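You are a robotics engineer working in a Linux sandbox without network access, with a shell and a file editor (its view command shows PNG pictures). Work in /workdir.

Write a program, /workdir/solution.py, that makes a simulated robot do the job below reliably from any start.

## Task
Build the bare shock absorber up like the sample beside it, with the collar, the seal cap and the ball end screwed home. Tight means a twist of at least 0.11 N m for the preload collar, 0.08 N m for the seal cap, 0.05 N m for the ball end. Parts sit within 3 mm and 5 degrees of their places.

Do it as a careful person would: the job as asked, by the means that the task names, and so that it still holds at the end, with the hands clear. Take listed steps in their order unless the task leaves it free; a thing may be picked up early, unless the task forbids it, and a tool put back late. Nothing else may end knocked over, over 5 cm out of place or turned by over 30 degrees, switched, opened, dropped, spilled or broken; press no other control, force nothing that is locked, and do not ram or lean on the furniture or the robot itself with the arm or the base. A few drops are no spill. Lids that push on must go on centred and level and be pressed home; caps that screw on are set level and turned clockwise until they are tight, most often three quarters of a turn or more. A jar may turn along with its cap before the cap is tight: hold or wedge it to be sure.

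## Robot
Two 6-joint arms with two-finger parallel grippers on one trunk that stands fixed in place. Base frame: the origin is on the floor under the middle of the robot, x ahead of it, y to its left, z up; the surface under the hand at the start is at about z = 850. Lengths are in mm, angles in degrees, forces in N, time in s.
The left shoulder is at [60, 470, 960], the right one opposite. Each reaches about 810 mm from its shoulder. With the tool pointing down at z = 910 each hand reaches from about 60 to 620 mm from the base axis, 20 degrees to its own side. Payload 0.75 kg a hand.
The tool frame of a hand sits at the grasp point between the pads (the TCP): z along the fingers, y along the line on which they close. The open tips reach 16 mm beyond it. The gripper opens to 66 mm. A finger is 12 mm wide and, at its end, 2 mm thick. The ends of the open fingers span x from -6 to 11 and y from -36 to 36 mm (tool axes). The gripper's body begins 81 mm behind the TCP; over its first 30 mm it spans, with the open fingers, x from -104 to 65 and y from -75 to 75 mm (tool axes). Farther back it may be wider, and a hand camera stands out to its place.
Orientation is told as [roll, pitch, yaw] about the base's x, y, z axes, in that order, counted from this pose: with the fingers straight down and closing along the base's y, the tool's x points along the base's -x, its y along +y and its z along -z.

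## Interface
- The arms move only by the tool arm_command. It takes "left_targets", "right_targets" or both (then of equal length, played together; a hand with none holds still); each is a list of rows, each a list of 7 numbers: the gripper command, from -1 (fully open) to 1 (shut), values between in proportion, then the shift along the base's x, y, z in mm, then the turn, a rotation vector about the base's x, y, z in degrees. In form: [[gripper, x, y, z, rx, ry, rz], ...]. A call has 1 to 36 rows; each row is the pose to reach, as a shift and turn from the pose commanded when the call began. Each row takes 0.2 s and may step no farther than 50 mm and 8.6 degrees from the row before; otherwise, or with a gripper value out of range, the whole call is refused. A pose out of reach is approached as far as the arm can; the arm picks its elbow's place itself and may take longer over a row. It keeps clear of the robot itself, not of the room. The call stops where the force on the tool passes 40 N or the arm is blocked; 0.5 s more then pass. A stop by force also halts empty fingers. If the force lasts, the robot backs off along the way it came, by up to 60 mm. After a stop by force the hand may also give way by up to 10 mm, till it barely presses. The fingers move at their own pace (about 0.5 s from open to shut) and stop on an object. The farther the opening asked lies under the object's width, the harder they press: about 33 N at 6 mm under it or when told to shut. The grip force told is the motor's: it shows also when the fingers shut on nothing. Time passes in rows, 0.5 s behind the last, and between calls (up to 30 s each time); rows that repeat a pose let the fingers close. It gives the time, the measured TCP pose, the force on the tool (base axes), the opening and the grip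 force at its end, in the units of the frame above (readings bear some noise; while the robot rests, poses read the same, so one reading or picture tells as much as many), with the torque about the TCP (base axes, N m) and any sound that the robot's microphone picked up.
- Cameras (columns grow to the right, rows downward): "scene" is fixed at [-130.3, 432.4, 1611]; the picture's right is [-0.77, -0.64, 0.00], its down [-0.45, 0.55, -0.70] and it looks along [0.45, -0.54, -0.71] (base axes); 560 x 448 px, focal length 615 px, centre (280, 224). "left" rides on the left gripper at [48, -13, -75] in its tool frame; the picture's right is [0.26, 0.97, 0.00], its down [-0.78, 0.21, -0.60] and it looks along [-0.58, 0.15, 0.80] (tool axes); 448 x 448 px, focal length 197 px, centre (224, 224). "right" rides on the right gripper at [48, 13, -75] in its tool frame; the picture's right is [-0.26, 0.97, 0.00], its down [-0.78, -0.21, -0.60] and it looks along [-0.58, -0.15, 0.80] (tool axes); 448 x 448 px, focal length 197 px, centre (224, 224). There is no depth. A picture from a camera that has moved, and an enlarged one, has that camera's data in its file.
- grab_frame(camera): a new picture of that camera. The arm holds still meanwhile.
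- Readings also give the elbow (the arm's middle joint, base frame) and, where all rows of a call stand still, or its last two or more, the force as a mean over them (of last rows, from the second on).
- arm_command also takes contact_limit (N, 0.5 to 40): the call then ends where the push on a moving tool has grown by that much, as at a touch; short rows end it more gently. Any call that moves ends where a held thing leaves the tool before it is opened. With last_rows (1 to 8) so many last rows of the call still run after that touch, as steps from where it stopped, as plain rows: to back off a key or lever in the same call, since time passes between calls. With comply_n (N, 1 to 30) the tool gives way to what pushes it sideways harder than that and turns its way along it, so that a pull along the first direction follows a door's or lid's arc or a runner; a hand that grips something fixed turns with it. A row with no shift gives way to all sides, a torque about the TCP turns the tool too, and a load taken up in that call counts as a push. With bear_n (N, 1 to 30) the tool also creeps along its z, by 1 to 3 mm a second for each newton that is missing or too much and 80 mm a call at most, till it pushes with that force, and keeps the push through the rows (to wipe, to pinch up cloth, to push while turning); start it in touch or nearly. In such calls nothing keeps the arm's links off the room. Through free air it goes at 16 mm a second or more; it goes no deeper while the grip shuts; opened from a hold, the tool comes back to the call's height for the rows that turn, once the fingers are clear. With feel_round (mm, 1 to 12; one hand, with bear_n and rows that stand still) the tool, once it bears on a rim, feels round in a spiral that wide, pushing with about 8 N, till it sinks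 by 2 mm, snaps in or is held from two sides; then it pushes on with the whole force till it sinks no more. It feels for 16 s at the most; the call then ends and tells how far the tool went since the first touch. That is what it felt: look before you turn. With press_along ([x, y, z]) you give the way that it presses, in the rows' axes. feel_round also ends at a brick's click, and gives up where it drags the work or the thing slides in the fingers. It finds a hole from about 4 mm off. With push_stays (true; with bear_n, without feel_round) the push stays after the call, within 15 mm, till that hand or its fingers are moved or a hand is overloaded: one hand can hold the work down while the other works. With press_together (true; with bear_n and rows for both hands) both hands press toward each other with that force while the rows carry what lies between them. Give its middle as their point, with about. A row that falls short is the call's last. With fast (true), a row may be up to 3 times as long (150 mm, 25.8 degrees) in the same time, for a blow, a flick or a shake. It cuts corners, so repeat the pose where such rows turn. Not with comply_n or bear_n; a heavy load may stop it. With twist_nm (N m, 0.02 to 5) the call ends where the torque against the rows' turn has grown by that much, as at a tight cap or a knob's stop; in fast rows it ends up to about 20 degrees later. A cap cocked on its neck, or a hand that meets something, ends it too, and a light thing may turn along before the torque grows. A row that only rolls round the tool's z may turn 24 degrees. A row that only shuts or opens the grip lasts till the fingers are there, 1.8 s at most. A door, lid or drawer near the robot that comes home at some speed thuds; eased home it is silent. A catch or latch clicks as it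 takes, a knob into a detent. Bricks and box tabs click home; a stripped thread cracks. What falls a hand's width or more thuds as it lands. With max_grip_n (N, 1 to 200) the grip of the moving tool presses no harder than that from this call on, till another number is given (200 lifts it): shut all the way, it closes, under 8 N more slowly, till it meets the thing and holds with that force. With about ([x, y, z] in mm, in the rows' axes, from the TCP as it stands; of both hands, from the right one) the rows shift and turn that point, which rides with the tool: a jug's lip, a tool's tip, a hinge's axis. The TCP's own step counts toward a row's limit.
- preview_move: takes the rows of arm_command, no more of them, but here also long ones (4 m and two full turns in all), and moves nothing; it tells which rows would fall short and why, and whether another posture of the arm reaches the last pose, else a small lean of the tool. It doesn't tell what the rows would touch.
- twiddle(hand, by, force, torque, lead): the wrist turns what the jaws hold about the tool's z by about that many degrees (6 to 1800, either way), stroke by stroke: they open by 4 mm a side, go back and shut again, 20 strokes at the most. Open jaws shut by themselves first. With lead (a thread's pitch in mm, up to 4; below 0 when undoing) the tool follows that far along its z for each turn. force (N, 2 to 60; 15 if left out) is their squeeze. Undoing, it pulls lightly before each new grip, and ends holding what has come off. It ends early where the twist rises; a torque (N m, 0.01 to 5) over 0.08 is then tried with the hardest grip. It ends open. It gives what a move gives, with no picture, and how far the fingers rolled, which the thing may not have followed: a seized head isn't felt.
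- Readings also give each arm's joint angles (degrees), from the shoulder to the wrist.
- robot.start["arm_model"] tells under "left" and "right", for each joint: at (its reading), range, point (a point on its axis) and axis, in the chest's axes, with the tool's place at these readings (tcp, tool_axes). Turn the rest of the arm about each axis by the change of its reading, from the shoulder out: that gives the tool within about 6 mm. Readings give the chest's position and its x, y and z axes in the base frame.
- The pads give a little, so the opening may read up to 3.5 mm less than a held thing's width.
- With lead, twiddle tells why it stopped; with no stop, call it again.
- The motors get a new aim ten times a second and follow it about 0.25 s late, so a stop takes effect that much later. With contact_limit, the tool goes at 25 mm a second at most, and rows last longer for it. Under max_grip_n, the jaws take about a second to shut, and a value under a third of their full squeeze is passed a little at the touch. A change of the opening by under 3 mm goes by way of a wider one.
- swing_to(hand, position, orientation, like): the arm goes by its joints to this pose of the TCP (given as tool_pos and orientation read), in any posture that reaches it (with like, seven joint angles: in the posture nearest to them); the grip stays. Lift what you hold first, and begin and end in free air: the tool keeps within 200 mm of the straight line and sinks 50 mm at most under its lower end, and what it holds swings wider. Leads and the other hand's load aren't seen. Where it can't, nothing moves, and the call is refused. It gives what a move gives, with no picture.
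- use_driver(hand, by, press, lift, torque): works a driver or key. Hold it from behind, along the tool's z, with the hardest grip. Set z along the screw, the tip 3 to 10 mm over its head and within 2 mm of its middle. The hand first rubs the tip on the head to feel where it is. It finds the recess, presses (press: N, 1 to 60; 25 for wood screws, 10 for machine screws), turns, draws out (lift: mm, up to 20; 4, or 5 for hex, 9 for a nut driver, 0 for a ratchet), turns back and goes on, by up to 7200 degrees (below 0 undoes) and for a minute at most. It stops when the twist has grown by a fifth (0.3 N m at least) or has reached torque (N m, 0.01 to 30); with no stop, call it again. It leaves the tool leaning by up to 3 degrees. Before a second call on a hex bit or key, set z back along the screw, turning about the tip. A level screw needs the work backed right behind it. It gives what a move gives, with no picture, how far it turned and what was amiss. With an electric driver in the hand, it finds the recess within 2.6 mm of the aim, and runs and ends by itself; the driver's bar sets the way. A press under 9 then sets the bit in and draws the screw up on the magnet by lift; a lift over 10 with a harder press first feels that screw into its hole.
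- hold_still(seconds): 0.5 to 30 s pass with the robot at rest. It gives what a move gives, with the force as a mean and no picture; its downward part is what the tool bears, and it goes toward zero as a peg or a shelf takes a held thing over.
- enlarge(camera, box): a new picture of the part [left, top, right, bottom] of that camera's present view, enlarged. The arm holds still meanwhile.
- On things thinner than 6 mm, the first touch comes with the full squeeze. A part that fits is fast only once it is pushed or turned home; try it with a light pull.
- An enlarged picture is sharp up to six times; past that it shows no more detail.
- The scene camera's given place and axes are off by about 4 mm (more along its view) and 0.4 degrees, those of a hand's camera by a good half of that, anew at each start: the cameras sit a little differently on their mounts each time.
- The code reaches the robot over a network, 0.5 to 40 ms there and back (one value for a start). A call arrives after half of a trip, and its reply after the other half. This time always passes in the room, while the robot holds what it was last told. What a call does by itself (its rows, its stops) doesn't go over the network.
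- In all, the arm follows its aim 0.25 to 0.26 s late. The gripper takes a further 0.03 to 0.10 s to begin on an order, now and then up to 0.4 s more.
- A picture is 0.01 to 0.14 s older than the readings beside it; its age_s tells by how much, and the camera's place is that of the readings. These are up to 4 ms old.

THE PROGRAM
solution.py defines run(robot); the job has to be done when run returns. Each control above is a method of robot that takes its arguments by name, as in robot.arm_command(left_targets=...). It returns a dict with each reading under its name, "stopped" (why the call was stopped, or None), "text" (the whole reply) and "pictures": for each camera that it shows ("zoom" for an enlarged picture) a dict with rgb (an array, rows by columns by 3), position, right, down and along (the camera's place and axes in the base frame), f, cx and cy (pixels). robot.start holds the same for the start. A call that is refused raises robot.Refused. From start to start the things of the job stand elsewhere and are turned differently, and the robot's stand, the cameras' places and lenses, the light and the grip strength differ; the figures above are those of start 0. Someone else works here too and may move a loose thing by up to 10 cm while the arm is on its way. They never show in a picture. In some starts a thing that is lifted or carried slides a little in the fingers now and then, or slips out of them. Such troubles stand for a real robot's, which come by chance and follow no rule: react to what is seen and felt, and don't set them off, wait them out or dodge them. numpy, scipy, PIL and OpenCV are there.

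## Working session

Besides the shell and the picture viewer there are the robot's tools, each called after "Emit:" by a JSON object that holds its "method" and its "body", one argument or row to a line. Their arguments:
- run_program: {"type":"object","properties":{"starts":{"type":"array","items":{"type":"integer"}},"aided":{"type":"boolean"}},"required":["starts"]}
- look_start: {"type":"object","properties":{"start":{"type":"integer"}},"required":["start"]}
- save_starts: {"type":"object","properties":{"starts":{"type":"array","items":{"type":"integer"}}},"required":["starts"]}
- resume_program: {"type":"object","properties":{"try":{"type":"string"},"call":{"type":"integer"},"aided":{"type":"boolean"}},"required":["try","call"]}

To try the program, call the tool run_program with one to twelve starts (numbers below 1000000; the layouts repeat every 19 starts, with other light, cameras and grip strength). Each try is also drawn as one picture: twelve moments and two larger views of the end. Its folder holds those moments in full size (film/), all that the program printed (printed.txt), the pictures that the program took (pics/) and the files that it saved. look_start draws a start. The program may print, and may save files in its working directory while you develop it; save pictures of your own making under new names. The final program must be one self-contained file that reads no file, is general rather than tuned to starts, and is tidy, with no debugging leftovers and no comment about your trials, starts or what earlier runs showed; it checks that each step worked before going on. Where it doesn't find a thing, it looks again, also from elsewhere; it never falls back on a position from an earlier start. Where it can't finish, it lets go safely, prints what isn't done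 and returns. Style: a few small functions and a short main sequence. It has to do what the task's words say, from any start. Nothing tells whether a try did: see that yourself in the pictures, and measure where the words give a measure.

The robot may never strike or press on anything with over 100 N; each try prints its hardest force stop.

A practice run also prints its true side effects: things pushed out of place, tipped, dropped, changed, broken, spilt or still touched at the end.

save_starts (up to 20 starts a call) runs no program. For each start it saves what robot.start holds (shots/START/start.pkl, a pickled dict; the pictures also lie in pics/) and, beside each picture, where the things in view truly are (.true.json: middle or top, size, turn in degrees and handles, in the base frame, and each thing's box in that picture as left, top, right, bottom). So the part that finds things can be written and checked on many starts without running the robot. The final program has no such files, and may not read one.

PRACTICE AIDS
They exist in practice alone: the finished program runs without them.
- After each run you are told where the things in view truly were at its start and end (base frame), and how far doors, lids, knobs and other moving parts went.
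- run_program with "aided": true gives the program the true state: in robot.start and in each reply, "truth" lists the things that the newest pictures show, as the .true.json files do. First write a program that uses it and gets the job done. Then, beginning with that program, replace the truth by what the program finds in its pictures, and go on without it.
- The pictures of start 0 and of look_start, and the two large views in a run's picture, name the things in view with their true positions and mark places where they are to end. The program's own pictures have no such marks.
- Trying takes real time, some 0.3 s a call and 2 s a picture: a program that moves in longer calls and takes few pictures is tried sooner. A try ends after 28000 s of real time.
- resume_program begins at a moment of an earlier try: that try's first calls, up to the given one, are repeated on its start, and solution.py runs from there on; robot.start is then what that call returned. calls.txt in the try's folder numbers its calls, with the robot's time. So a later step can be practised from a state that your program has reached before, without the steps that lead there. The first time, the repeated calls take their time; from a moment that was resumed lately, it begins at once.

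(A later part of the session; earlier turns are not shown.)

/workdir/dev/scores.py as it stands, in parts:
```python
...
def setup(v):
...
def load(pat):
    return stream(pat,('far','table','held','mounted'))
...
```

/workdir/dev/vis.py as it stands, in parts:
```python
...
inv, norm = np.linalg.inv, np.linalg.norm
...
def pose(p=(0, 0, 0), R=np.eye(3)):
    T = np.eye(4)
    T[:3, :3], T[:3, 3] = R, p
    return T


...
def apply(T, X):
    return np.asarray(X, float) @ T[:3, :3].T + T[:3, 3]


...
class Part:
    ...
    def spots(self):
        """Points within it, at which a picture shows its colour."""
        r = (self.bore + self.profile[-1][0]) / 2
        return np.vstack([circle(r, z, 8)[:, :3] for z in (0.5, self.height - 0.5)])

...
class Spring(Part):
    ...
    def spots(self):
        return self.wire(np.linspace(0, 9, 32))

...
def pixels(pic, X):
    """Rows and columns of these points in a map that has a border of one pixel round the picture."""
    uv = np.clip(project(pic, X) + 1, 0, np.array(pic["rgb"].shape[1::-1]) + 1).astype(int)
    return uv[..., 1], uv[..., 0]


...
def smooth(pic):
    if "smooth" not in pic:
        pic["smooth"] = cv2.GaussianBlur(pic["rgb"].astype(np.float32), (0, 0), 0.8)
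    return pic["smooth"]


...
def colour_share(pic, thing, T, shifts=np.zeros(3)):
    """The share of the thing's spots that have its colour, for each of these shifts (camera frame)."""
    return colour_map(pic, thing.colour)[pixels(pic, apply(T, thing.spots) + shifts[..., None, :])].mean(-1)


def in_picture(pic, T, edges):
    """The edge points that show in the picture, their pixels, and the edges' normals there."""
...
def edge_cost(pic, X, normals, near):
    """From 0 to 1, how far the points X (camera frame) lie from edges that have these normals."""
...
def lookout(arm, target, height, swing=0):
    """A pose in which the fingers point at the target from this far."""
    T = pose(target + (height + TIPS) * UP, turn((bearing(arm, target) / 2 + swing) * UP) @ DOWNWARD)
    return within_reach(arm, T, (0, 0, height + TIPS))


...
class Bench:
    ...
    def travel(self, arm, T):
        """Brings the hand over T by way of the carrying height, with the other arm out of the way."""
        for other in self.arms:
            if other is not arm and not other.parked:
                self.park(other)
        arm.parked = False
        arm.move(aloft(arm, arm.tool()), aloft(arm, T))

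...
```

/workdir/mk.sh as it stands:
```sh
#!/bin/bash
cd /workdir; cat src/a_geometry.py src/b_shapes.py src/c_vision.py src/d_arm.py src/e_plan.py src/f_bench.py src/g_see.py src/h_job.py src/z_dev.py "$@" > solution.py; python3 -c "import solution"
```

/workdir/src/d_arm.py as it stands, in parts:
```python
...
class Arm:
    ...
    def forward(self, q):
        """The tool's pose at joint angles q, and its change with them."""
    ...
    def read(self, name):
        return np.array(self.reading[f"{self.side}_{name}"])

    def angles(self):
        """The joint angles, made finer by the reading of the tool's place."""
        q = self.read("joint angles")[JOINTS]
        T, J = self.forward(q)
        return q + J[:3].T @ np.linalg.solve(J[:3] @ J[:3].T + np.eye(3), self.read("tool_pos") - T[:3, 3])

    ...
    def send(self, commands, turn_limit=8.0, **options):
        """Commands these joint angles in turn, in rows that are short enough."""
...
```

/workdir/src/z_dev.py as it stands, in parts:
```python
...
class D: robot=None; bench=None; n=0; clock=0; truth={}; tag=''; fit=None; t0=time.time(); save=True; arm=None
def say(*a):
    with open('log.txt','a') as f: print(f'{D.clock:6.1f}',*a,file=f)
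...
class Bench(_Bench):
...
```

```bash
cd /workdir; cat > src/exp4.py <<'E'
def _run(robot):
    D.save=False
    bench=Bench(robot); arm=bench.arms[1]; bench.stand=pose([375,-20,850])
    bench.travel(arm,lookout(arm,np.array([375,-60,850]),180))
    for j in (4,2,1):
        for d in (1.5,.3,.3,.3,-.6,-.3,-.3,-1.5,.4,.4,.4):
            q=arm.angles(); c=arm.command.copy(); c[j]+=d; arm.send([c]); out=[(arm.angles()-q)[[1,2,4]]]
            for k in range(4):
                arm.reading=robot.hold_still(seconds=(.5,.5,1,2)[k]); out.append((arm.angles()-q)[[1,2,4]])
            say(j,'%5.1f'%d,*out,'cmd-q',(arm.command-arm.angles())[[1,2,4]],'tw',arm.read('wrist_torque'))
    say(robot.hold_still(seconds=2)['text'])
E
./mk.sh src/exp4.py
```

```text
(no output)
```

Emit:
{"method": "run_program", "body": {
  "starts": [207],
  "aided": true
}}

```text
start 207: the program ran to its end; ended at 238 s after 168 calls; force stops 0; side effects: none; picture: runs/020_start207/film.png
truly, at the start (base frame, mm): bump stop middle [301.0, -17.0, 855.0], turned 10.0 degrees; spacer ring middle [319.0, 224.0, 854.0], turned 50.0 degrees; shock spring middle [449.0, -94.0, 882.0], turned 95.0 degrees; spring cup middle [306.0, 326.0, 856.0], turned -15.0 degrees; preload collar middle [397.0, -159.0, 854.0], turned -66.0 degrees; seal cap middle [476.0, 92.0, 856.0], turned -174.0 degrees; ball end middle [296.0, -135.0, 864.0], turned -165.0 degrees; steering wheel middle [566.0, 156.0, 1002.0], turned to 0.0 degrees (shut 0.0, open 35.0); steering trim knob middle [607.0, 168.0, 1043.0], turned to -0.0 degrees (shut -90.0, open 90.0); truing lever middle [626.0, -97.0, 1005.0], turned to -0.0 degrees (shut 0.0, open 28.0); transmitter power switch middle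 [607.0, 217.0, 1042.0], slid to 0.0 (shut 0.0, open 8.0); yellow-ringed spare front wheel middle [560.0, 50.0, 867.0], turned -90.0 degrees; sanding block middle [590.0, -315.0, 865.0], turned 0.0 degrees; radio transmitter middle [610.0, 182.0, 966.0], turned -90.0 degrees; truer arbor middle [633.0, -120.0, 920.0], turned to -0.0 degrees (shut 0.0, open 360.0); tyre truer middle [650.0, -120.0, 910.0], turned -90.0 degrees
truly, at the end (base frame, mm): bump stop middle [301.0, -17.0, 855.0], turned 10.0 degrees; spacer ring middle [319.0, 224.0, 854.0], turned 50.0 degrees; shock spring middle [449.0, -94.0, 882.0], turned 95.0 degrees; spring cup middle [306.0, 326.0, 856.0], turned -15.0 degrees; preload collar middle [397.0, -159.0, 854.0], turned -66.0 degrees; seal cap middle [476.0, 92.0, 856.0], turned -174.0 degrees; ball end middle [296.0, -135.0, 864.0], turned -165.0 degrees; truing lever middle [626.0, -97.0, 1005.0], turned to -0.0 degrees (shut 0.0, open 28.0); truer switch middle [594.0, -46.0, 890.0], slid to 0.0 (shut 0.0, open 12.0); yellow-ringed spare front wheel middle [560.0, 50.0, 867.0], turned -90.0 degrees; truer arbor middle [633.0, -120.0, 920.0], turned to -0.0 degrees (shut 0.0, open 360.0); steering wheel middle [566.0, 156.0, 1002.0], turned to 0.0 degrees (shut 0.0, open 35.0); tyre truer middle [650.0, -120.0, 910.0], turned -90.0 degrees; steering trim knob middle [607.0, 168.0, 1043.0], turned to -0.0 degrees (shut -90.0, open 90.0); radio transmitter middle [610.0, 182.0, 966.0], turned -90.0 degrees; transmitter power switch middle [607.0, 217.0, 1042.0], slid to 0.0 (shut 0.0, open 8.0)
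truly, parts that move: steering wheel turns from 0 (shut) to 35 (open) degrees: 0 at the start, 0 to 0 on the way, 0 at the end; steering trim knob turns from -90 (shut) to 90 (open) degrees: -0 at the start, -0 to -0 on the way, -0 at the end; truing lever turns from 0 (shut) to 28 (open) degrees: -0 at the start, -0 to -0 on the way, -0 at the end; transmitter power switch slides from 0 (shut) to 8 (open) mm: 0 at the start, 0 to 0 on the way, 0 at the end; truer arbor turns from 0 (shut) to 360 (open) degrees: -0 at the start, -0 to -0 on the way, -0 at the end; truer switch slides from 0 (shut) to 12 (open) mm: 0 at the start, 0 to 0 on the way, 0 at the end
```

```bash
cd /workdir; cat runs/020*/log.txt | cut -c1-200
```

```text
  13.1 4   1.5 [ 0.04 -0.01  1.26] [ 0.04 -0.01  1.26] [ 0.04 -0.01  1.26] [ 0.08 -0.08  1.28] [ 0.08 -0.07  1.28] cmd-q [-0.04 -1.58  0.17] tw [ 0.06  0.02 -0.05]
  20.0 4   0.3 [ 0.02 -0.04  0.01] [ 0.03 -0.03  0.01] [ 0.03 -0.03  0.01] [ 0.04 -0.03  0.  ] [ 0.05 -0.03  0.  ] cmd-q [-0.09 -1.55  0.47] tw [ 0.07  0.02 -0.06]
  27.0 4   0.3 [ 0.11 -0.14  0.54] [ 0.15 -0.22  0.6 ] [ 0.15 -0.23  0.59] [ 0.19 -0.3   0.61] [ 0.22 -0.37  0.62] cmd-q [-0.31 -1.18  0.15] tw [ 0.04 -0.01  0.  ]
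  33.9 4   0.3 [ 0.03 -0.04 -0.06] [ 0.05 -0.06 -0.04] [ 0.06 -0.05 -0.04] [ 0.07 -0.05 -0.04] [ 0.06  0.01 -0.09] cmd-q [-0.38 -1.19  0.54] tw [ 0.    0.05 -0.04]
  40.8 4  -0.6 [ 0.33 -0.65  0.45] [ 0.37 -0.75  0.51] [ 0.39 -0.79  0.52] [ 0.44 -0.89  0.49] [ 0.44 -0.9   0.47] cmd-q [-0.82 -0.29 -0.54] tw [ 0.08  0.04 -0.06]
  47.8 4  -0.3 [ 0.03  0.15 -0.96] [ 0.04  0.15 -0.96] [ 0.05  0.17 -0.94] [ 0.03  0.24 -0.98] [ 0.02  0.29 -0.91] cmd-q [-0.84 -0.58  0.07] tw [-0.05  0.02 -0.06]
  54.7 4  -0.3 [-0.   -0.07  0.12] [-0.01 -0.08  0.1 ] [ 0.02 -0.15  0.13] [ 0.03 -0.2   0.13] [ 0.06 -0.27  0.14] cmd-q [-0.9  -0.31 -0.37] tw [ 0.03 -0.04 -0.07]
  61.6 4  -1.5 [ 0.01 -0.01 -1.62] [ 0.02 -0.06 -1.57] [ 0.03 -0.08 -1.59] [ 0.03 -0.08 -1.6 ] [ 0.08 -0.18 -1.56] cmd-q [-0.98 -0.13 -0.31] tw [ 0.04 -0.02 -0.04]
  68.6 4   0.4 [-0.    0.45  0.16] [0.   0.42 0.22] [-0.    0.41  0.21] [0.02 0.34 0.23] [0.04 0.26 0.25] cmd-q [-1.02 -0.39 -0.16] tw [ 0.11 -0.02  0.01]
  75.5 4   0.4 [-0.01  0.48  0.18] [0.01 0.44 0.22] [-0.    0.43  0.22] [0.02 0.37 0.24] [0.01 0.36 0.24] cmd-q [-1.03 -0.75 -0.  ] tw [ 0.02 -0.05 -0.03]
  82.4 4   0.4 [ 0.02 -0.68  1.01] [ 0.03 -0.73  1.01] [ 0.04 -0.74  0.99] [ 0.07 -0.79  1.03] [ 0.07 -0.81  1.01] cmd-q [-1.1   0.06 -0.61] tw [0.02 0.01 0.  ]
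  89.4 2   1.5 [ 0.09  1.7  -0.49] [ 0.1   1.71 -0.49] [ 0.06  1.77 -0.51] [ 0.06  1.78 -0.5 ] [ 0.09  1.74 -0.46] cmd-q [-1.19 -0.18 -0.14] tw [0.09 0.02 0.02]
  96.3 2   0.3 [ 0.05  1.1  -0.52] [ 0.02  1.15 -0.56] [ 0.01  1.15 -0.55] [ 0.    1.15 -0.55] [-0.02  1.16 -0.52] cmd-q [-1.17 -1.04  0.38] tw [0.   0.03 0.03]
 103.2 2   0.3 [-0.02  0.02  0.07] [-0.02  0.02  0.07] [-0.03  0.02  0.08] [-0.03  0.02  0.08] [-0.05  0.    0.07] cmd-q [-1.12 -0.74  0.31] tw [ 0.07 -0.01 -0.01]
 110.2 2   0.3 [-0.01  0.48  0.08] [-0.01  0.48  0.08] [-0.02  0.47  0.08] [-0.03  0.47  0.08] [-0.01  0.41  0.12] cmd-q [-1.11 -0.85  0.18] tw [ 0.1  -0.03 -0.01]
 117.1 2  -0.6 [-0.05 -0.2   0.23] [-0.04 -0.27  0.26] [-0.05 -0.29  0.24] [-0.03 -0.4   0.22] [-0.02 -0.54  0.37] cmd-q [-1.08 -0.92 -0.19] tw [ 0.06 -0.02  0.01]
 124.0 2  -0.3 [-0.   -0.27 -0.56] [-0.03 -0.22 -0.6 ] [-0.03 -0.21 -0.59] [-0.03 -0.2  -0.58] [-0.05 -0.15 -0.57] cmd-q [-1.03 -1.06  0.38] tw [-0.09 -0.01  0.  ]
 131.0 2  -0.3 [-0.03 -0.53  0.58] [-0.04 -0.55  0.57] [-0.02 -0.62  0.6 ] [-0.03 -0.64  0.57] [-0.01 -0.7   0.6 ] cmd-q [-1.02 -0.66 -0.22] tw [ 0.04 -0.06 -0.03]
 137.9 2  -1.5 [-0.05 -1.22 -0.48] [-0.05 -1.22 -0.49] [-0.06 -1.21 -0.47] [-0.05 -1.2  -0.47] [-0.04 -1.28 -0.26] cmd-q [-0.98 -0.88  0.05] tw [ 0.08 -0.03  0.  ]
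 144.8 2   0.4 [ 0.03 -0.05 -0.16] [ 0.04 -0.05 -0.16] [ 0.02  0.01 -0.2 ] [ 0.02  0.02 -0.19] [ 0.03  0.04 -0.17] cmd-q [-1.01 -0.52  0.22] tw [-0.02  0.06 -0.02]
 151.8 2   0.4 [-0.01  0.12  0.24] [-0.02  0.19  0.2 ] [-0.02  0.2   0.21] [-0.01  0.22  0.23] [-0.03  0.28  0.19] cmd-q [-0.99 -0.4   0.03] tw [-0.11  0.03 -0.03]
 158.7 2   0.4 [ 0.02  0.46 -0.14] [-0.    0.53 -0.16] [ 0.    0.54 -0.15] [ 0.    0.56 -0.14] [-0.02  0.63 -0.15] cmd-q [-0.96 -0.63  0.18] tw [-0.01  0.01  0.04]
 165.6 1   1.5 [0.74 0.08 0.05] [0.75 0.08 0.05] [0.78 0.06 0.07] [0.8  0.07 0.07] [0.84 0.08 0.05] cmd-q [-0.31 -0.71  0.13] tw [0.   0.05 0.  ]
 172.6 1   0.3 [0.61 0.04 0.14] [0.62 0.02 0.11] [0.62 0.02 0.11] [ 0.67 -0.06  0.16] [ 0.68 -0.07  0.15] cmd-q [-0.69 -0.65 -0.02] tw [ 0.01 -0.06 -0.02]
 179.5 1   0.3 [ 0.02 -0.01 -0.32] [ 0.04 -0.01 -0.33] [ 0.05  0.01 -0.32] [ 0.04  0.07 -0.37] [ 0.09  0.07 -0.33] cmd-q [-0.48 -0.72  0.31] tw [-0.06  0.01 -0.01]
 186.4 1   0.3 [0.33 0.12 0.3 ] [0.35 0.1  0.27] [0.4  0.02 0.33] [0.4  0.01 0.31] [0.41 0.01 0.31] cmd-q [-0.59 -0.73  0.  ] tw [ 0.04 -0.04  0.01]
 193.6 1  -0.6 [ 0.04 -0.08 -0.09] [ 0.04  0.04 -0.28] [ 0.01  0.1  -0.31] [-0.    0.11 -0.28] [-0.03  0.18 -0.31] cmd-q [-1.17 -0.91  0.31] tw [-0.05  0.04 -0.04]
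 200.5 1  -0.3 [-0.04  0.07  0.24] [-0.05  0.06  0.24] [-0.07  0.05  0.24] [-0.08  0.04  0.24] [-0.1   0.03  0.23] cmd-q [-1.37 -0.93  0.08] tw [-0.02  0.03 -0.01]
 207.4 1  -0.3 [-0.07 -0.64  0.62] [-0.08 -0.77  0.72] [-0.09 -0.79  0.71] [-0.08 -0.86  0.74] [-0.1 -0.9  0.7] cmd-q [-1.57 -0.03 -0.62] tw [ 0.02 -0.07 -0.02]
 214.4 1  -1.5 [-1.29  0.8  -1.  ] [-1.3  0.8 -1. ] [-1.31  0.8  -0.99] [-1.36  0.83 -0.99] [-1.39  0.83 -0.97] cmd-q [-1.68 -0.86  0.35] tw [ 0.02 -0.01 -0.02]
 221.3 1   0.4 [-0.04 -0.03  0.42] [-0.05 -0.05  0.4 ] [-0.03 -0.12  0.43] [-0.04 -0.14  0.42] [-0.03 -0.21  0.44] cmd-q [-1.25 -0.65 -0.09] tw [0.05 0.02 0.05]
 228.2 1   0.4 [ 0.04  0.26 -0.71] [ 0.05  0.28 -0.69] [ 0.05  0.29 -0.68] [ 0.03  0.34 -0.72] [-0.    0.41 -0.69] cmd-q [-0.85 -1.06  0.6 ] tw [-0.06  0.07  0.03]
 235.2 1   0.4 [-0.03  0.07 -0.01] [-0.03  0.07 -0.01] [-0.    0.05  0.01] [0.01 0.05 0.01] [ 0.02  0.05 -0.01] cmd-q [-0.46 -1.1   0.61] tw [ 0.05 -0.02 -0.01]
 237.7 clock: 237.7
left_tool_pos: [275.5, 474.4, 1168.3]
left_orientation: [0.0, -1.4, -0.1]
left_force: [0.2, -0.4, -0.4]
left_mean force: [0.15, -0.06, -0.03]
left_wrist_torque: [0.02, -0.01, 0.01]
left_width: 66.0
left_grip_force: 0.0
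left_joint angles: [-1.2, -24.2, 0.0, 92.6, 0.1, 110.1, -1.4]
left_elbow: [-8.1, 468.9, 1258.1]
right_tool_pos: [373.0, -60.0, 1031.0]
right_orientation: [-1.3, 2.4, 26.6]
right_force: [-2.2, -2.6, -0.6]
right_mean force: [-2.28, -3.05, -0.87]
right_wrist_torque: [0.09, 0.0, 0.03]
right_width: 66.0
right_grip_force: 0.0
right_joint angles: [52.7, 38.9, 0.0, 36.7, -0.1, 107.1, 26.0]
right_elbow: [202.0, -283.0, 1156.0]
chest position: [-0.0, -0.0, 960.0]
chest axes: [[1.0, 0.0, 0.0], [0.0, 1.0, 0.0], [0.0, 0.0, 1.0]]
 237.7 END [] real 187
```

```bash
cd /workdir; cat > src/exp4.py <<'E'
def _run(robot):
    D.save=False
    bench=Bench(robot); arm=bench.arms[1]; bench.stand=pose([375,-20,850])
    bench.travel(arm,lookout(arm,np.array([375,-60,850]),180))
    q0=arm.angles(); T0,J=arm.forward(q0)
    say('q',q0,'per mm x',np.linalg.solve(J,[1,0,0,0,0,0]),'per mm z',np.linalg.solve(J,[0,0,1,0,0,0]),'per deg y',np.linalg.solve(J,[0,0,0,0,1,0]))
    for step,n in (([0]*6,10),([.2,0,0,0,0,0],12),([0,0,.3,0,0,0],8),([0,0,0,0,.1,0],10)):
        for k in range(n):
            arm.reading=robot.arm_command(right_targets=[[-1,*step]]*6)
            F=arm.read('mean force'); M=arm.read('wrist_torque')
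            say(np.array(step),'dq',(arm.angles()-q0)[[0,1,2,4]],'tau(F)',(J[:3].T@F*.0573)[[0,1,2,4]],'F',F,'M',M,arm.read('tool_pos'))
E
./mk.sh src/exp4.py
```

```text
(no output)
```

Emit:
{"method": "run_program", "body": {
  "starts": [207],
  "aided": true
}}

```text
start 207: the program ran to its end; ended at 75 s after 42 calls; force stops 0; side effects: none; picture: runs/021_start207/film.png
truly, at the start (base frame, mm): bump stop middle [301.0, -17.0, 855.0], turned 10.0 degrees; spacer ring middle [319.0, 224.0, 854.0], turned 50.0 degrees; shock spring middle [449.0, -94.0, 882.0], turned 95.0 degrees; spring cup middle [306.0, 326.0, 856.0], turned -15.0 degrees; preload collar middle [397.0, -159.0, 854.0], turned -66.0 degrees; seal cap middle [476.0, 92.0, 856.0], turned -174.0 degrees; ball end middle [296.0, -135.0, 864.0], turned -165.0 degrees; steering wheel middle [566.0, 156.0, 1002.0], turned to 0.0 degrees (shut 0.0, open 35.0); steering trim knob middle [607.0, 168.0, 1043.0], turned to -0.0 degrees (shut -90.0, open 90.0); truing lever middle [626.0, -97.0, 1005.0], turned to -0.0 degrees (shut 0.0, open 28.0); transmitter power switch middle [607.0, 217.0, 1042.0], slid to 0.0 (shut 0.0, open 8.0); yellow-ringed spare front wheel middle [560.0, 50.0, 867.0], turned -90.0 degrees; sanding block middle [590.0, -315.0, 865.0], turned 0.0 degrees; radio transmitter middle [610.0, 182.0, 966.0], turned -90.0 degrees; truer arbor middle [633.0, -120.0, 920.0], turned to -0.0 degrees (shut 0.0, open 360.0); tyre truer middle [650.0, -120.0, 910.0], turned -90.0 degrees
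truly, at the end (base frame, mm): bump stop middle [301.0, -17.0, 855.0], turned 10.0 degrees; spacer ring middle [319.0, 224.0, 854.0], turned 50.0 degrees; shock spring middle [449.0, -94.0, 882.0], turned 95.0 degrees; spring cup middle [306.0, 326.0, 856.0], turned -15.0 degrees; preload collar middle [397.0, -159.0, 854.0], turned -66.0 degrees; seal cap middle [476.0, 92.0, 856.0], turned -174.0 degrees; ball end middle [296.0, -135.0, 864.0], turned -165.0 degrees; truing lever middle [626.0, -97.0, 1005.0], turned to -0.0 degrees (shut 0.0, open 28.0); truer switch middle [594.0, -46.0, 890.0], slid to 0.0 (shut 0.0, open 12.0); yellow-ringed spare front wheel middle [560.0, 50.0, 867.0], turned -90.0 degrees; truer arbor middle [633.0, -120.0, 920.0], turned to -0.0 degrees (shut 0.0, open 360.0); steering wheel middle [566.0, 156.0, 1002.0], turned to 0.0 degrees (shut 0.0, open 35.0); steering trim knob middle [607.0, 168.0, 1043.0], turned to -0.0 degrees (shut -90.0, open 90.0); tyre truer middle [650.0, -120.0, 910.0], turned -90.0 degrees; radio transmitter middle [610.0, 182.0, 966.0], turned -90.0 degrees; transmitter power switch middle [607.0, 217.0, 1042.0], slid to 0.0 (shut 0.0, open 8.0)
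truly, parts that move: steering wheel turns from 0 (shut) to 35 (open) degrees: 0 at the start, 0 to 0 on the way, 0 at the end; steering trim knob turns from -90 (shut) to 90 (open) degrees: -0 at the start, -0 to -0 on the way, -0 at the end; truing lever turns from 0 (shut) to 28 (open) degrees: -0 at the start, -0 to -0 on the way, -0 at the end; transmitter power switch slides from 0 (shut) to 8 (open) mm: 0 at the start, 0 to 0 on the way, 0 at the end; truer arbor turns from 0 (shut) to 360 (open) degrees: -0 at the start, -0 to -0 on the way, -0 at the end; truer switch slides from 0 (shut) to 12 (open) mm: 0 at the start, 0 to 0 on the way, 0 at the end
```

```bash
cd /workdir; cat runs/021*/log.txt | cut -c1-230 | sed 's/\[0. *0. *0. *0. *0. *0. *\]//'
```

```text
   6.2 q [ 52.86  37.46  36.41  -0.12 106.84  26.5 ] per mm x [-0.09  0.26 -0.46 -0.    0.2  -0.09] per mm z [-0.    0.12 -0.42 -0.    0.3  -0.  ] per deg y [-0.31  0.89 -1.59  0.83  1.31 -0.08]
   7.9 [0 0 0 0 0 0] dq [ 0.01  0.03 -0.08  0.01] tau(F) [-0.04  1.75  3.25  2.77] F [ -8.36 -11.14  -5.71] M [ 0.09 -0.06 -0.1 ] [ 371.5  -59.1 1045.6]
   9.6 [0 0 0 0 0 0] dq [ 0.01  0.03 -0.1  -0.02] tau(F) [-0.01  1.68  3.01  2.52] F [ -7.64 -10.11  -5.37] M [ 0.07  0.03 -0.09] [ 371.6  -59.  1045.7]
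  11.3 [0 0 0 0 0 0] dq [ 0.02  0.08 -0.2   0.05] tau(F) [-0.01  1.41  2.68  2.3 ] F [-6.98 -9.22 -4.66] M [ 0.06 -0.02 -0.08] [ 371.6  -58.9 1045.8]
  13.0 [0 0 0 0 0 0] dq [ 0.01  0.09 -0.25  0.04] tau(F) [-0.05  1.31  2.46  2.1 ] F [-6.3  -8.46 -4.3 ] M [ 0.1   0.   -0.07] [ 371.7  -58.8 1045.9]
  14.7 [0 0 0 0 0 0] dq [ 0.03  0.14 -0.32  0.05] tau(F) [-0.1   1.16  2.22  1.91] F [-5.65 -7.78 -3.84] M [ 0.06 -0.03 -0.07] [ 371.7  -58.6 1045.8]
  16.4 [0 0 0 0 0 0] dq [ 0.03  0.15 -0.32  0.04] tau(F) [0.01 0.98 1.99 1.76] F [-5.35 -7.03 -3.36] M [ 0.06 -0.01 -0.02] [ 371.7  -58.5 1045.8]
  18.1 [0 0 0 0 0 0] dq [ 0.04  0.15 -0.33  0.02] tau(F) [0.05 0.77 1.78 1.64] F [-5.06 -6.51 -2.87] M [ 0.09  0.   -0.07] [ 371.7  -58.4 1045.8]
  19.9 [0 0 0 0 0 0] dq [ 0.04  0.18 -0.39  0.05] tau(F) [0.02 0.76 1.65 1.49] F [-4.55 -5.95 -2.72] M [ 0.05  0.   -0.07] [ 371.7  -58.3 1045.8]
  21.6 [0 0 0 0 0 0] dq [ 0.04  0.21 -0.42  0.06] tau(F) [-0.02  0.6   1.43  1.33] F [-4.01 -5.35 -2.27] M [ 0.03  0.01 -0.05] [ 371.8  -58.3 1045.7]
  23.3 [0 0 0 0 0 0] dq [ 0.04  0.22 -0.43  0.05] tau(F) [0.03 0.58 1.32 1.21] F [-3.72 -4.8  -2.13] M [ 0.05  0.01 -0.09] [ 371.8  -58.2 1045.7]
  25.0 [0.2 0.  0.  0.  0.  0. ] dq [ 0.04  0.22 -0.41  0.07] tau(F) [0.08 1.55 2.94 2.52] F [ -7.79 -10.    -5.11] M [ 0.06 -0.02 -0.08] [ 371.7  -58.3 1045.6]
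  26.7 [0.2 0.  0.  0.  0.  0. ] dq [ 0.04  0.29 -0.51  0.12] tau(F) [0.1  1.64 3.   2.53] F [ -7.85 -10.04  -5.29] M [ 0.03 -0.03 -0.12] [ 371.8  -58.2 1045.4]
  28.4 [0.2 0.  0.  0.  0.  0. ] dq [ 0.04  0.32 -0.55  0.12] tau(F) [0.13 1.18 2.55 2.3 ] F [-7.2  -9.06 -4.21] M [ 0.05  0.   -0.05] [ 371.9  -58.1 1045.4]
  30.1 [0.2 0.  0.  0.  0.  0. ] dq [ 0.04  0.82 -1.1   0.29] tau(F) [0.07 1.8  3.36 2.87] F [ -8.83 -11.42  -5.88] M [ 0.05 -0.03 -0.07] [ 372.6  -57.1 1043.6]
  31.9 [0.2 0.  0.  0.  0.  0. ] dq [ 0.03  0.82 -1.13  0.25] tau(F) [0.09 1.02 2.45 2.29] F [-7.1  -9.08 -3.89] M [-0.02  0.03 -0.09] [ 372.8  -57.  1043.7]
  33.7 [0.2 0.  0.  0.  0.  0. ] dq [-0.    1.02 -1.3   0.28] tau(F) [0.14 1.57 3.1  2.71] F [ -8.46 -10.71  -5.3 ] M [-0.05  0.06 -0.04] [ 373.4  -56.8 1042.8]
  35.4 [0.2 0.  0.  0.  0.  0. ] dq [-0.    1.03 -1.32  0.26] tau(F) [ 0.15 -0.17  0.19  0.35] F [-1.28 -1.21  0.05] M [-0.06  0.06 -0.06] [ 373.5  -56.7 1042.8]
  37.1 [0.2 0.  0.  0.  0.  0. ] dq [-0.03  1.46 -2.29  0.87] tau(F) [0.29 1.14 2.31 2.04] F [-6.65 -7.84 -3.91] M [-0.01  0.04 -0.1 ] [ 373.9  -56.5 1043.7]
  38.8 [0.2 0.  0.  0.  0.  0. ] dq [-0.05  1.46 -2.3   0.85] tau(F) [0.36 0.79 1.75 1.59] F [-5.39 -5.94 -2.86] M [-0.04  0.   -0.04] [ 374.1  -56.5 1043.8]
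  40.6 [0.2 0.  0.  0.  0.  0. ] dq [-0.07  1.48 -2.31  0.83] tau(F) [0.16 0.57 1.51 1.45] F [-4.67 -5.63 -2.31] M [-0.02  0.02 -0.07] [ 374.3  -56.5 1043.7]
  42.3 [0.2 0.  0.  0.  0.  0. ] dq [-0.09  1.49 -2.36  0.83] tau(F) [0.21 0.73 1.64 1.5 ] F [-4.89 -5.77 -2.66] M [-0.03  0.01 -0.1 ] [ 374.6  -56.6 1043.8]
  44.0 [0.2 0.  0.  0.  0.  0. ] dq [-0.12  1.53 -2.41  0.86] tau(F) [0.27 0.62 1.44 1.33] F [-4.47 -5.02 -2.31] M [-0.01 -0.03 -0.07] [ 374.8  -56.7 1043.7]
  45.7 [0.  0.  0.3 0.  0.  0. ] dq [-0.14  1.54 -2.42  0.85] tau(F) [0.11 0.69 1.38 1.21] F [-3.86 -4.73 -2.35] M [-0.01  0.01 -0.11] [ 374.9  -56.7 1043.7]
  47.4 [0.  0.  0.3 0.  0.  0. ] dq [-0.15  1.73 -2.85  1.12] tau(F) [0.23 1.69 3.22 2.77] F [ -8.78 -10.83  -5.59] M [ 0.05 -0.01 -0.09] [ 375.1  -56.6 1044.1]
  49.1 [0.  0.  0.3 0.  0.  0. ] dq [-0.16  1.75 -2.91  1.16] tau(F) [0.24 1.57 3.08 2.68] F [ -8.52 -10.46  -5.29] M [ 0.07 -0.04 -0.08] [ 375.2  -56.7 1044.2]
  50.8 [0.  0.  0.3 0.  0.  0. ] dq [-0.17  1.75 -2.91  1.15] tau(F) [0.12 0.2  0.76 0.79] F [-2.59 -3.03 -1.04] M [-0.02  0.01 -0.05] [ 375.3  -56.7 1044.2]
  52.5 [0.  0.  0.3 0.  0.  0. ] dq [-0.18  1.77 -2.92  1.13] tau(F) [0.25 0.27 0.73 0.71] F [-2.55 -2.55 -1.11] M [-0.01 -0.01 -0.06] [ 375.5  -56.7 1044.1]
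  54.3 [0.  0.  0.3 0.  0.  0. ] dq [-0.19  1.75 -3.02  1.34] tau(F) [0.16 1.81 3.15 2.61] F [ -8.17 -10.27  -5.68] M [ 0.06 -0.04 -0.13] [ 375.2  -57.2 1044.7]
  56.0 [0.  0.  0.3 0.  0.  0. ] dq [-0.2   1.81 -3.11  1.38] tau(F) [0.23 1.44 2.84 2.48] F [-7.89 -9.67 -4.86] M [ 0.03 -0.05 -0.09] [ 375.4  -57.2 1044.7]
  57.7 [0.  0.  0.3 0.  0.  0. ] dq [-0.2   1.84 -3.19  1.39] tau(F) [0.11 1.44 2.68 2.27] F [-7.09 -8.98 -4.7 ] M [ 0.08 -0.04 -0.05] [ 375.5  -57.1 1044.8]
  59.4 [0.  0.  0.  0.  0.1 0. ] dq [-0.21  1.83 -3.2   1.38] tau(F) [0.12 1.36 2.43 2.03] F [-6.37 -8.01 -4.34] M [ 0.05 -0.07 -0.06] [ 375.6  -57.1 1044.9]
  61.1 [0.  0.  0.  0.  0.1 0. ] dq [-0.23  1.87 -3.4   1.45] tau(F) [0.07 1.7  3.17 2.7 ] F [ -8.32 -10.73  -5.55] M [ 0.04 -0.08 -0.02] [ 375.   -56.4 1045.6]
  62.9 [0.  0.  0.  0.  0.1 0. ] dq [-0.24  1.94 -3.54  1.52] tau(F) [0.22 0.69 1.46 1.31] F [-4.32 -4.99 -2.43] M [-0.03 -0.02 -0.05] [ 375.1  -56.3 1045.6]
  64.6 [0.  0.  0.  0.  0.1 0. ] dq [-0.24  1.95 -3.55  1.51] tau(F) [0.29 0.59 1.3  1.18] F [-4.04 -4.4  -2.13] M [-0.03 -0.05 -0.05] [ 375.2  -56.3 1045.6]
  66.3 [0.  0.  0.  0.  0.1 0. ] dq [-0.25  1.95 -3.55  1.41] tau(F) [0.22 0.46 1.05 0.97] F [-3.28 -3.61 -1.7 ] M [-0.08  0.04 -0.03] [ 375.5  -56.1 1045.6]
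  68.0 [0.  0.  0.  0.  0.1 0. ] dq [-0.41  2.62 -4.85  2.53] tau(F) [0.24 1.75 3.3  2.82] F [ -8.95 -11.04  -5.76] M [ 0.02 -0.06 -0.1 ] [ 375.8  -56.9 1046. ]
  69.7 [0.  0.  0.  0.  0.1 0. ] dq [-0.44  2.63 -4.82  2.16] tau(F) [ 0.28 -1.32 -1.6  -1.05] F [2.77 4.56 3.45] M [-0.13  0.01 -0.08] [ 376.8  -56.1 1045.7]
  71.4 [0.  0.  0.  0.  0.1 0. ] dq [-0.45  2.65 -4.8   2.17] tau(F) [ 0.18 -1.2  -1.58 -1.11] F [3.1  4.67 3.25] M [-0.04 -0.01 -0.05] [ 376.8  -56.2 1045.4]
  73.1 [0.  0.  0.  0.  0.1 0. ] dq [-0.45  2.68 -4.22  1.92] tau(F) [ 0.1  -1.52 -2.44 -1.94] F [5.75 7.9  4.56] M [-0.11  0.05 -0.08] [ 376.7  -56.3 1042.3]
  74.8 [0.  0.  0.  0.  0.1 0. ] dq [-0.54  2.66 -4.2   2.25] tau(F) [0.31 1.72 2.71 2.13] F [-6.97 -8.2  -5.12] M [ 0.05 -0.09 -0.04] [ 375.6  -57.  1042.4]
  74.8 END [] real 56
```

```bash
cd /workdir/dev
cat > light.py <<'E'
from scores import *
out=collections.defaultdict(list)
for pat in ('019*','016*','015*'):
  for v in load(pat):
    if not v['tag'].endswith(('seal cap','spacer ring','ball end')) or 'tool' not in v: continue
    kind,part,shape,true,cam,off=setup(v); pic=v['pic']; T=v['T']
    edges=shape(inv(T)[:3,3]); X,uv,n=in_picture(pic,T,edges)
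    if len(X)<10: continue
    px=pic['f']/np.median(apply(T,X)[:,2]); s=(1-edge_cost(pic,apply(T,X),n,max(2.5,px)))*len(X)/max(len(X),.7*len(edges))
    if s<.42: continue
    r,g,b=np.log(smooth(pic)+12).transpose(2,0,1); P=pixels(pic,apply(T,part.spots[8:]))
    f=lambda m:round(float(np.median(np.pad(m,1)[P])),2)
    out[part.name,bool(true)].append((f(r-np.percentile(r,75)),f(r-g),f(b-g),round(float(s),2),round(float(colour_share(pic,part,T)),2),kind[0]+v['name']))
for k in sorted(out):
    o=sorted(out[k]); print(k,len(o)); 
    if k[1]: print('   light',o[:4],o[-2:]); o.sort(key=lambda t:t[1]); print('   red',o[:2],o[-2:])
    else: print('  ',sorted(o,key=lambda t:-t[3])[:12])
E
python3 light.py
```

```text
('ball end', False) 12
   [(-1.57, 0.42, -0.51, 0.47, 0.75, 'f203:026'), (-1.51, 0.41, -0.46, 0.47, 0.83, 'f203:025'), (-1.43, 0.24, -0.31, 0.47, 1.0, 'f102:074'), (-1.34, 0.22, -0.21, 0.47, 1.0, 'f207:068'), (-0.83, 0.51, -0.33, 0.47, 1.0, 'f207:102'), (-1.19, 0.31, -0.61, 0.46, 0.92, 'f100:041'), (-1.1, -0.32, 0.5, 0.45, 0.08, 'f102:030'), (-0.9, -0.4, -0.33, 0.45, 1.0, 'f201:061'), (-1.13, -0.26, -0.53, 0.44, 1.0, 'f204:018'), (-0.83, 0.5, -0.33, 0.44, 1.0, 'f207:101'), (-0.71, -0.26, -0.49, 0.43, 0.83, 'f102:059'), (-0.44, -0.13, -0.45, 0.42, 0.75, 'f201:069')]
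('ball end', True) 179
   light [(-2.08, 0.13, -0.1, 0.68, 1.0, 'h201:104'), (-2.08, 0.17, -0.09, 0.68, 1.0, 'h201:105'), (-2.07, 0.14, -0.09, 0.68, 1.0, 'h201:103'), (-2.01, 0.15, -0.07, 0.69, 1.0, 'h201:102')] [(-0.87, 0.15, -0.12, 0.82, 0.75, 'f208:033'), (-0.81, 0.09, -0.07, 0.64, 0.92, 'f102:070')]
   red [(-1.51, 0.04, -0.08, 0.75, 1.0, 'h100:106'), (-1.42, 0.04, -0.09, 0.78, 1.0, 'h100:143')] [(-1.42, 0.23, -0.12, 0.93, 1.0, 't96:090'), (-1.81, 0.24, -0.09, 0.58, 1.0, 'h96:140')]
('seal cap', False) 33
   [(0.12, 0.0, -0.0, 0.72, 0.94, 'f200:024'), (0.16, 0.05, -0.06, 0.71, 1.0, 'f200:019'), (-0.67, 0.13, -0.08, 0.56, 0.62, 'f205:021'), (-0.66, 0.13, -0.08, 0.55, 0.62, 'f205:065'), (-1.03, -0.09, 0.19, 0.5, 0.19, 'f200:026'), (-1.15, 0.14, -0.08, 0.48, 0.5, 'f205:061'), (-1.18, -0.36, 0.4, 0.47, 0.19, 'f203:019'), (-1.01, -0.02, 0.25, 0.47, 0.38, 'f208:077'), (-0.8, 0.01, 0.07, 0.47, 0.25, 'f96:008'), (-1.17, 0.37, -0.57, 0.46, 0.06, 'f208:094'), (-1.38, -0.07, 0.24, 0.45, 0.31, 'f208:096'), (-1.2, 0.08, 0.07, 0.45, 0.25, 'f208:068')]
('seal cap', True) 120
   light [(-0.26, 0.13, -0.1, 0.88, 0.88, 't201:049'), (-0.23, 0.09, -0.07, 0.95, 0.81, 'h201:053'), (-0.22, 0.09, -0.07, 0.94, 0.81, 'h201:054'), (-0.19, 0.1, -0.04, 0.88, 0.81, 'h96:049')] [(0.31, 0.06, -0.04, 0.66, 1.0, 'f202:025'), (0.32, 0.01, -0.03, 0.76, 1.0, 'f100:036')]
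   red [(0.05, -0.01, -0.0, 0.78, 1.0, 'f201:020'), (0.06, -0.01, -0.0, 0.77, 1.0, 'f201:013')] [(0.02, 0.14, -0.11, 0.78, 1.0, 'f205:022'), (-0.07, 0.16, -0.21, 0.75, 1.0, 'f203:022')]
('spacer ring', False) 15
   [(-1.33, -0.23, 0.39, 0.75, 0.12, 'f208:029'), (-1.53, -0.29, 0.4, 0.74, 0.12, 'f208:024'), (-1.31, -0.34, 0.47, 0.69, 0.12, 'f206:022'), (-1.27, -0.37, 0.5, 0.67, 0.19, 'f102:007'), (-1.21, -0.35, 0.49, 0.67, 0.19, 'f102:007'), (-1.06, 0.09, 0.09, 0.66, 0.06, 'f200:046'), (-0.8, -0.03, -0.03, 0.66, 0.06, 'f100:007'), (-1.23, -0.21, 0.38, 0.64, 0.12, 'f100:008'), (-1.17, -0.33, 0.41, 0.62, 0.12, 'f207:007'), (-1.17, -0.23, 0.38, 0.62, 0.25, 'f100:007'), (-1.2, -0.2, 0.31, 0.51, 0.19, 'f207:026'), (-0.99, -0.14, 0.38, 0.51, 0.19, 'f200:007')]
('spacer ring', True) 130
   light [(-0.64, 0.12, -0.12, 0.79, 0.75, 'h100:042'), (-0.62, 0.14, -0.13, 0.84, 0.62, 'h208:053'), (-0.62, 0.16, -0.14, 0.88, 0.75, 'h201:044'), (-0.61, 0.13, -0.14, 0.88, 0.75, 'h207:050')] [(0.19, 0.12, -0.09, 0.86, 1.0, 'f205:045'), (0.19, 0.12, -0.09, 0.9, 1.0, 'f205:048')]
   red [(0.08, 0.07, -0.21, 0.93, 0.69, 'f203:024'), (0.08, 0.07, -0.12, 0.68, 0.75, 'f209:007')] [(-0.51, 0.18, -0.12, 0.86, 0.75, 'h96:039'), (-0.42, 0.18, -0.13, 0.86, 0.81, 'h96:038')]
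```

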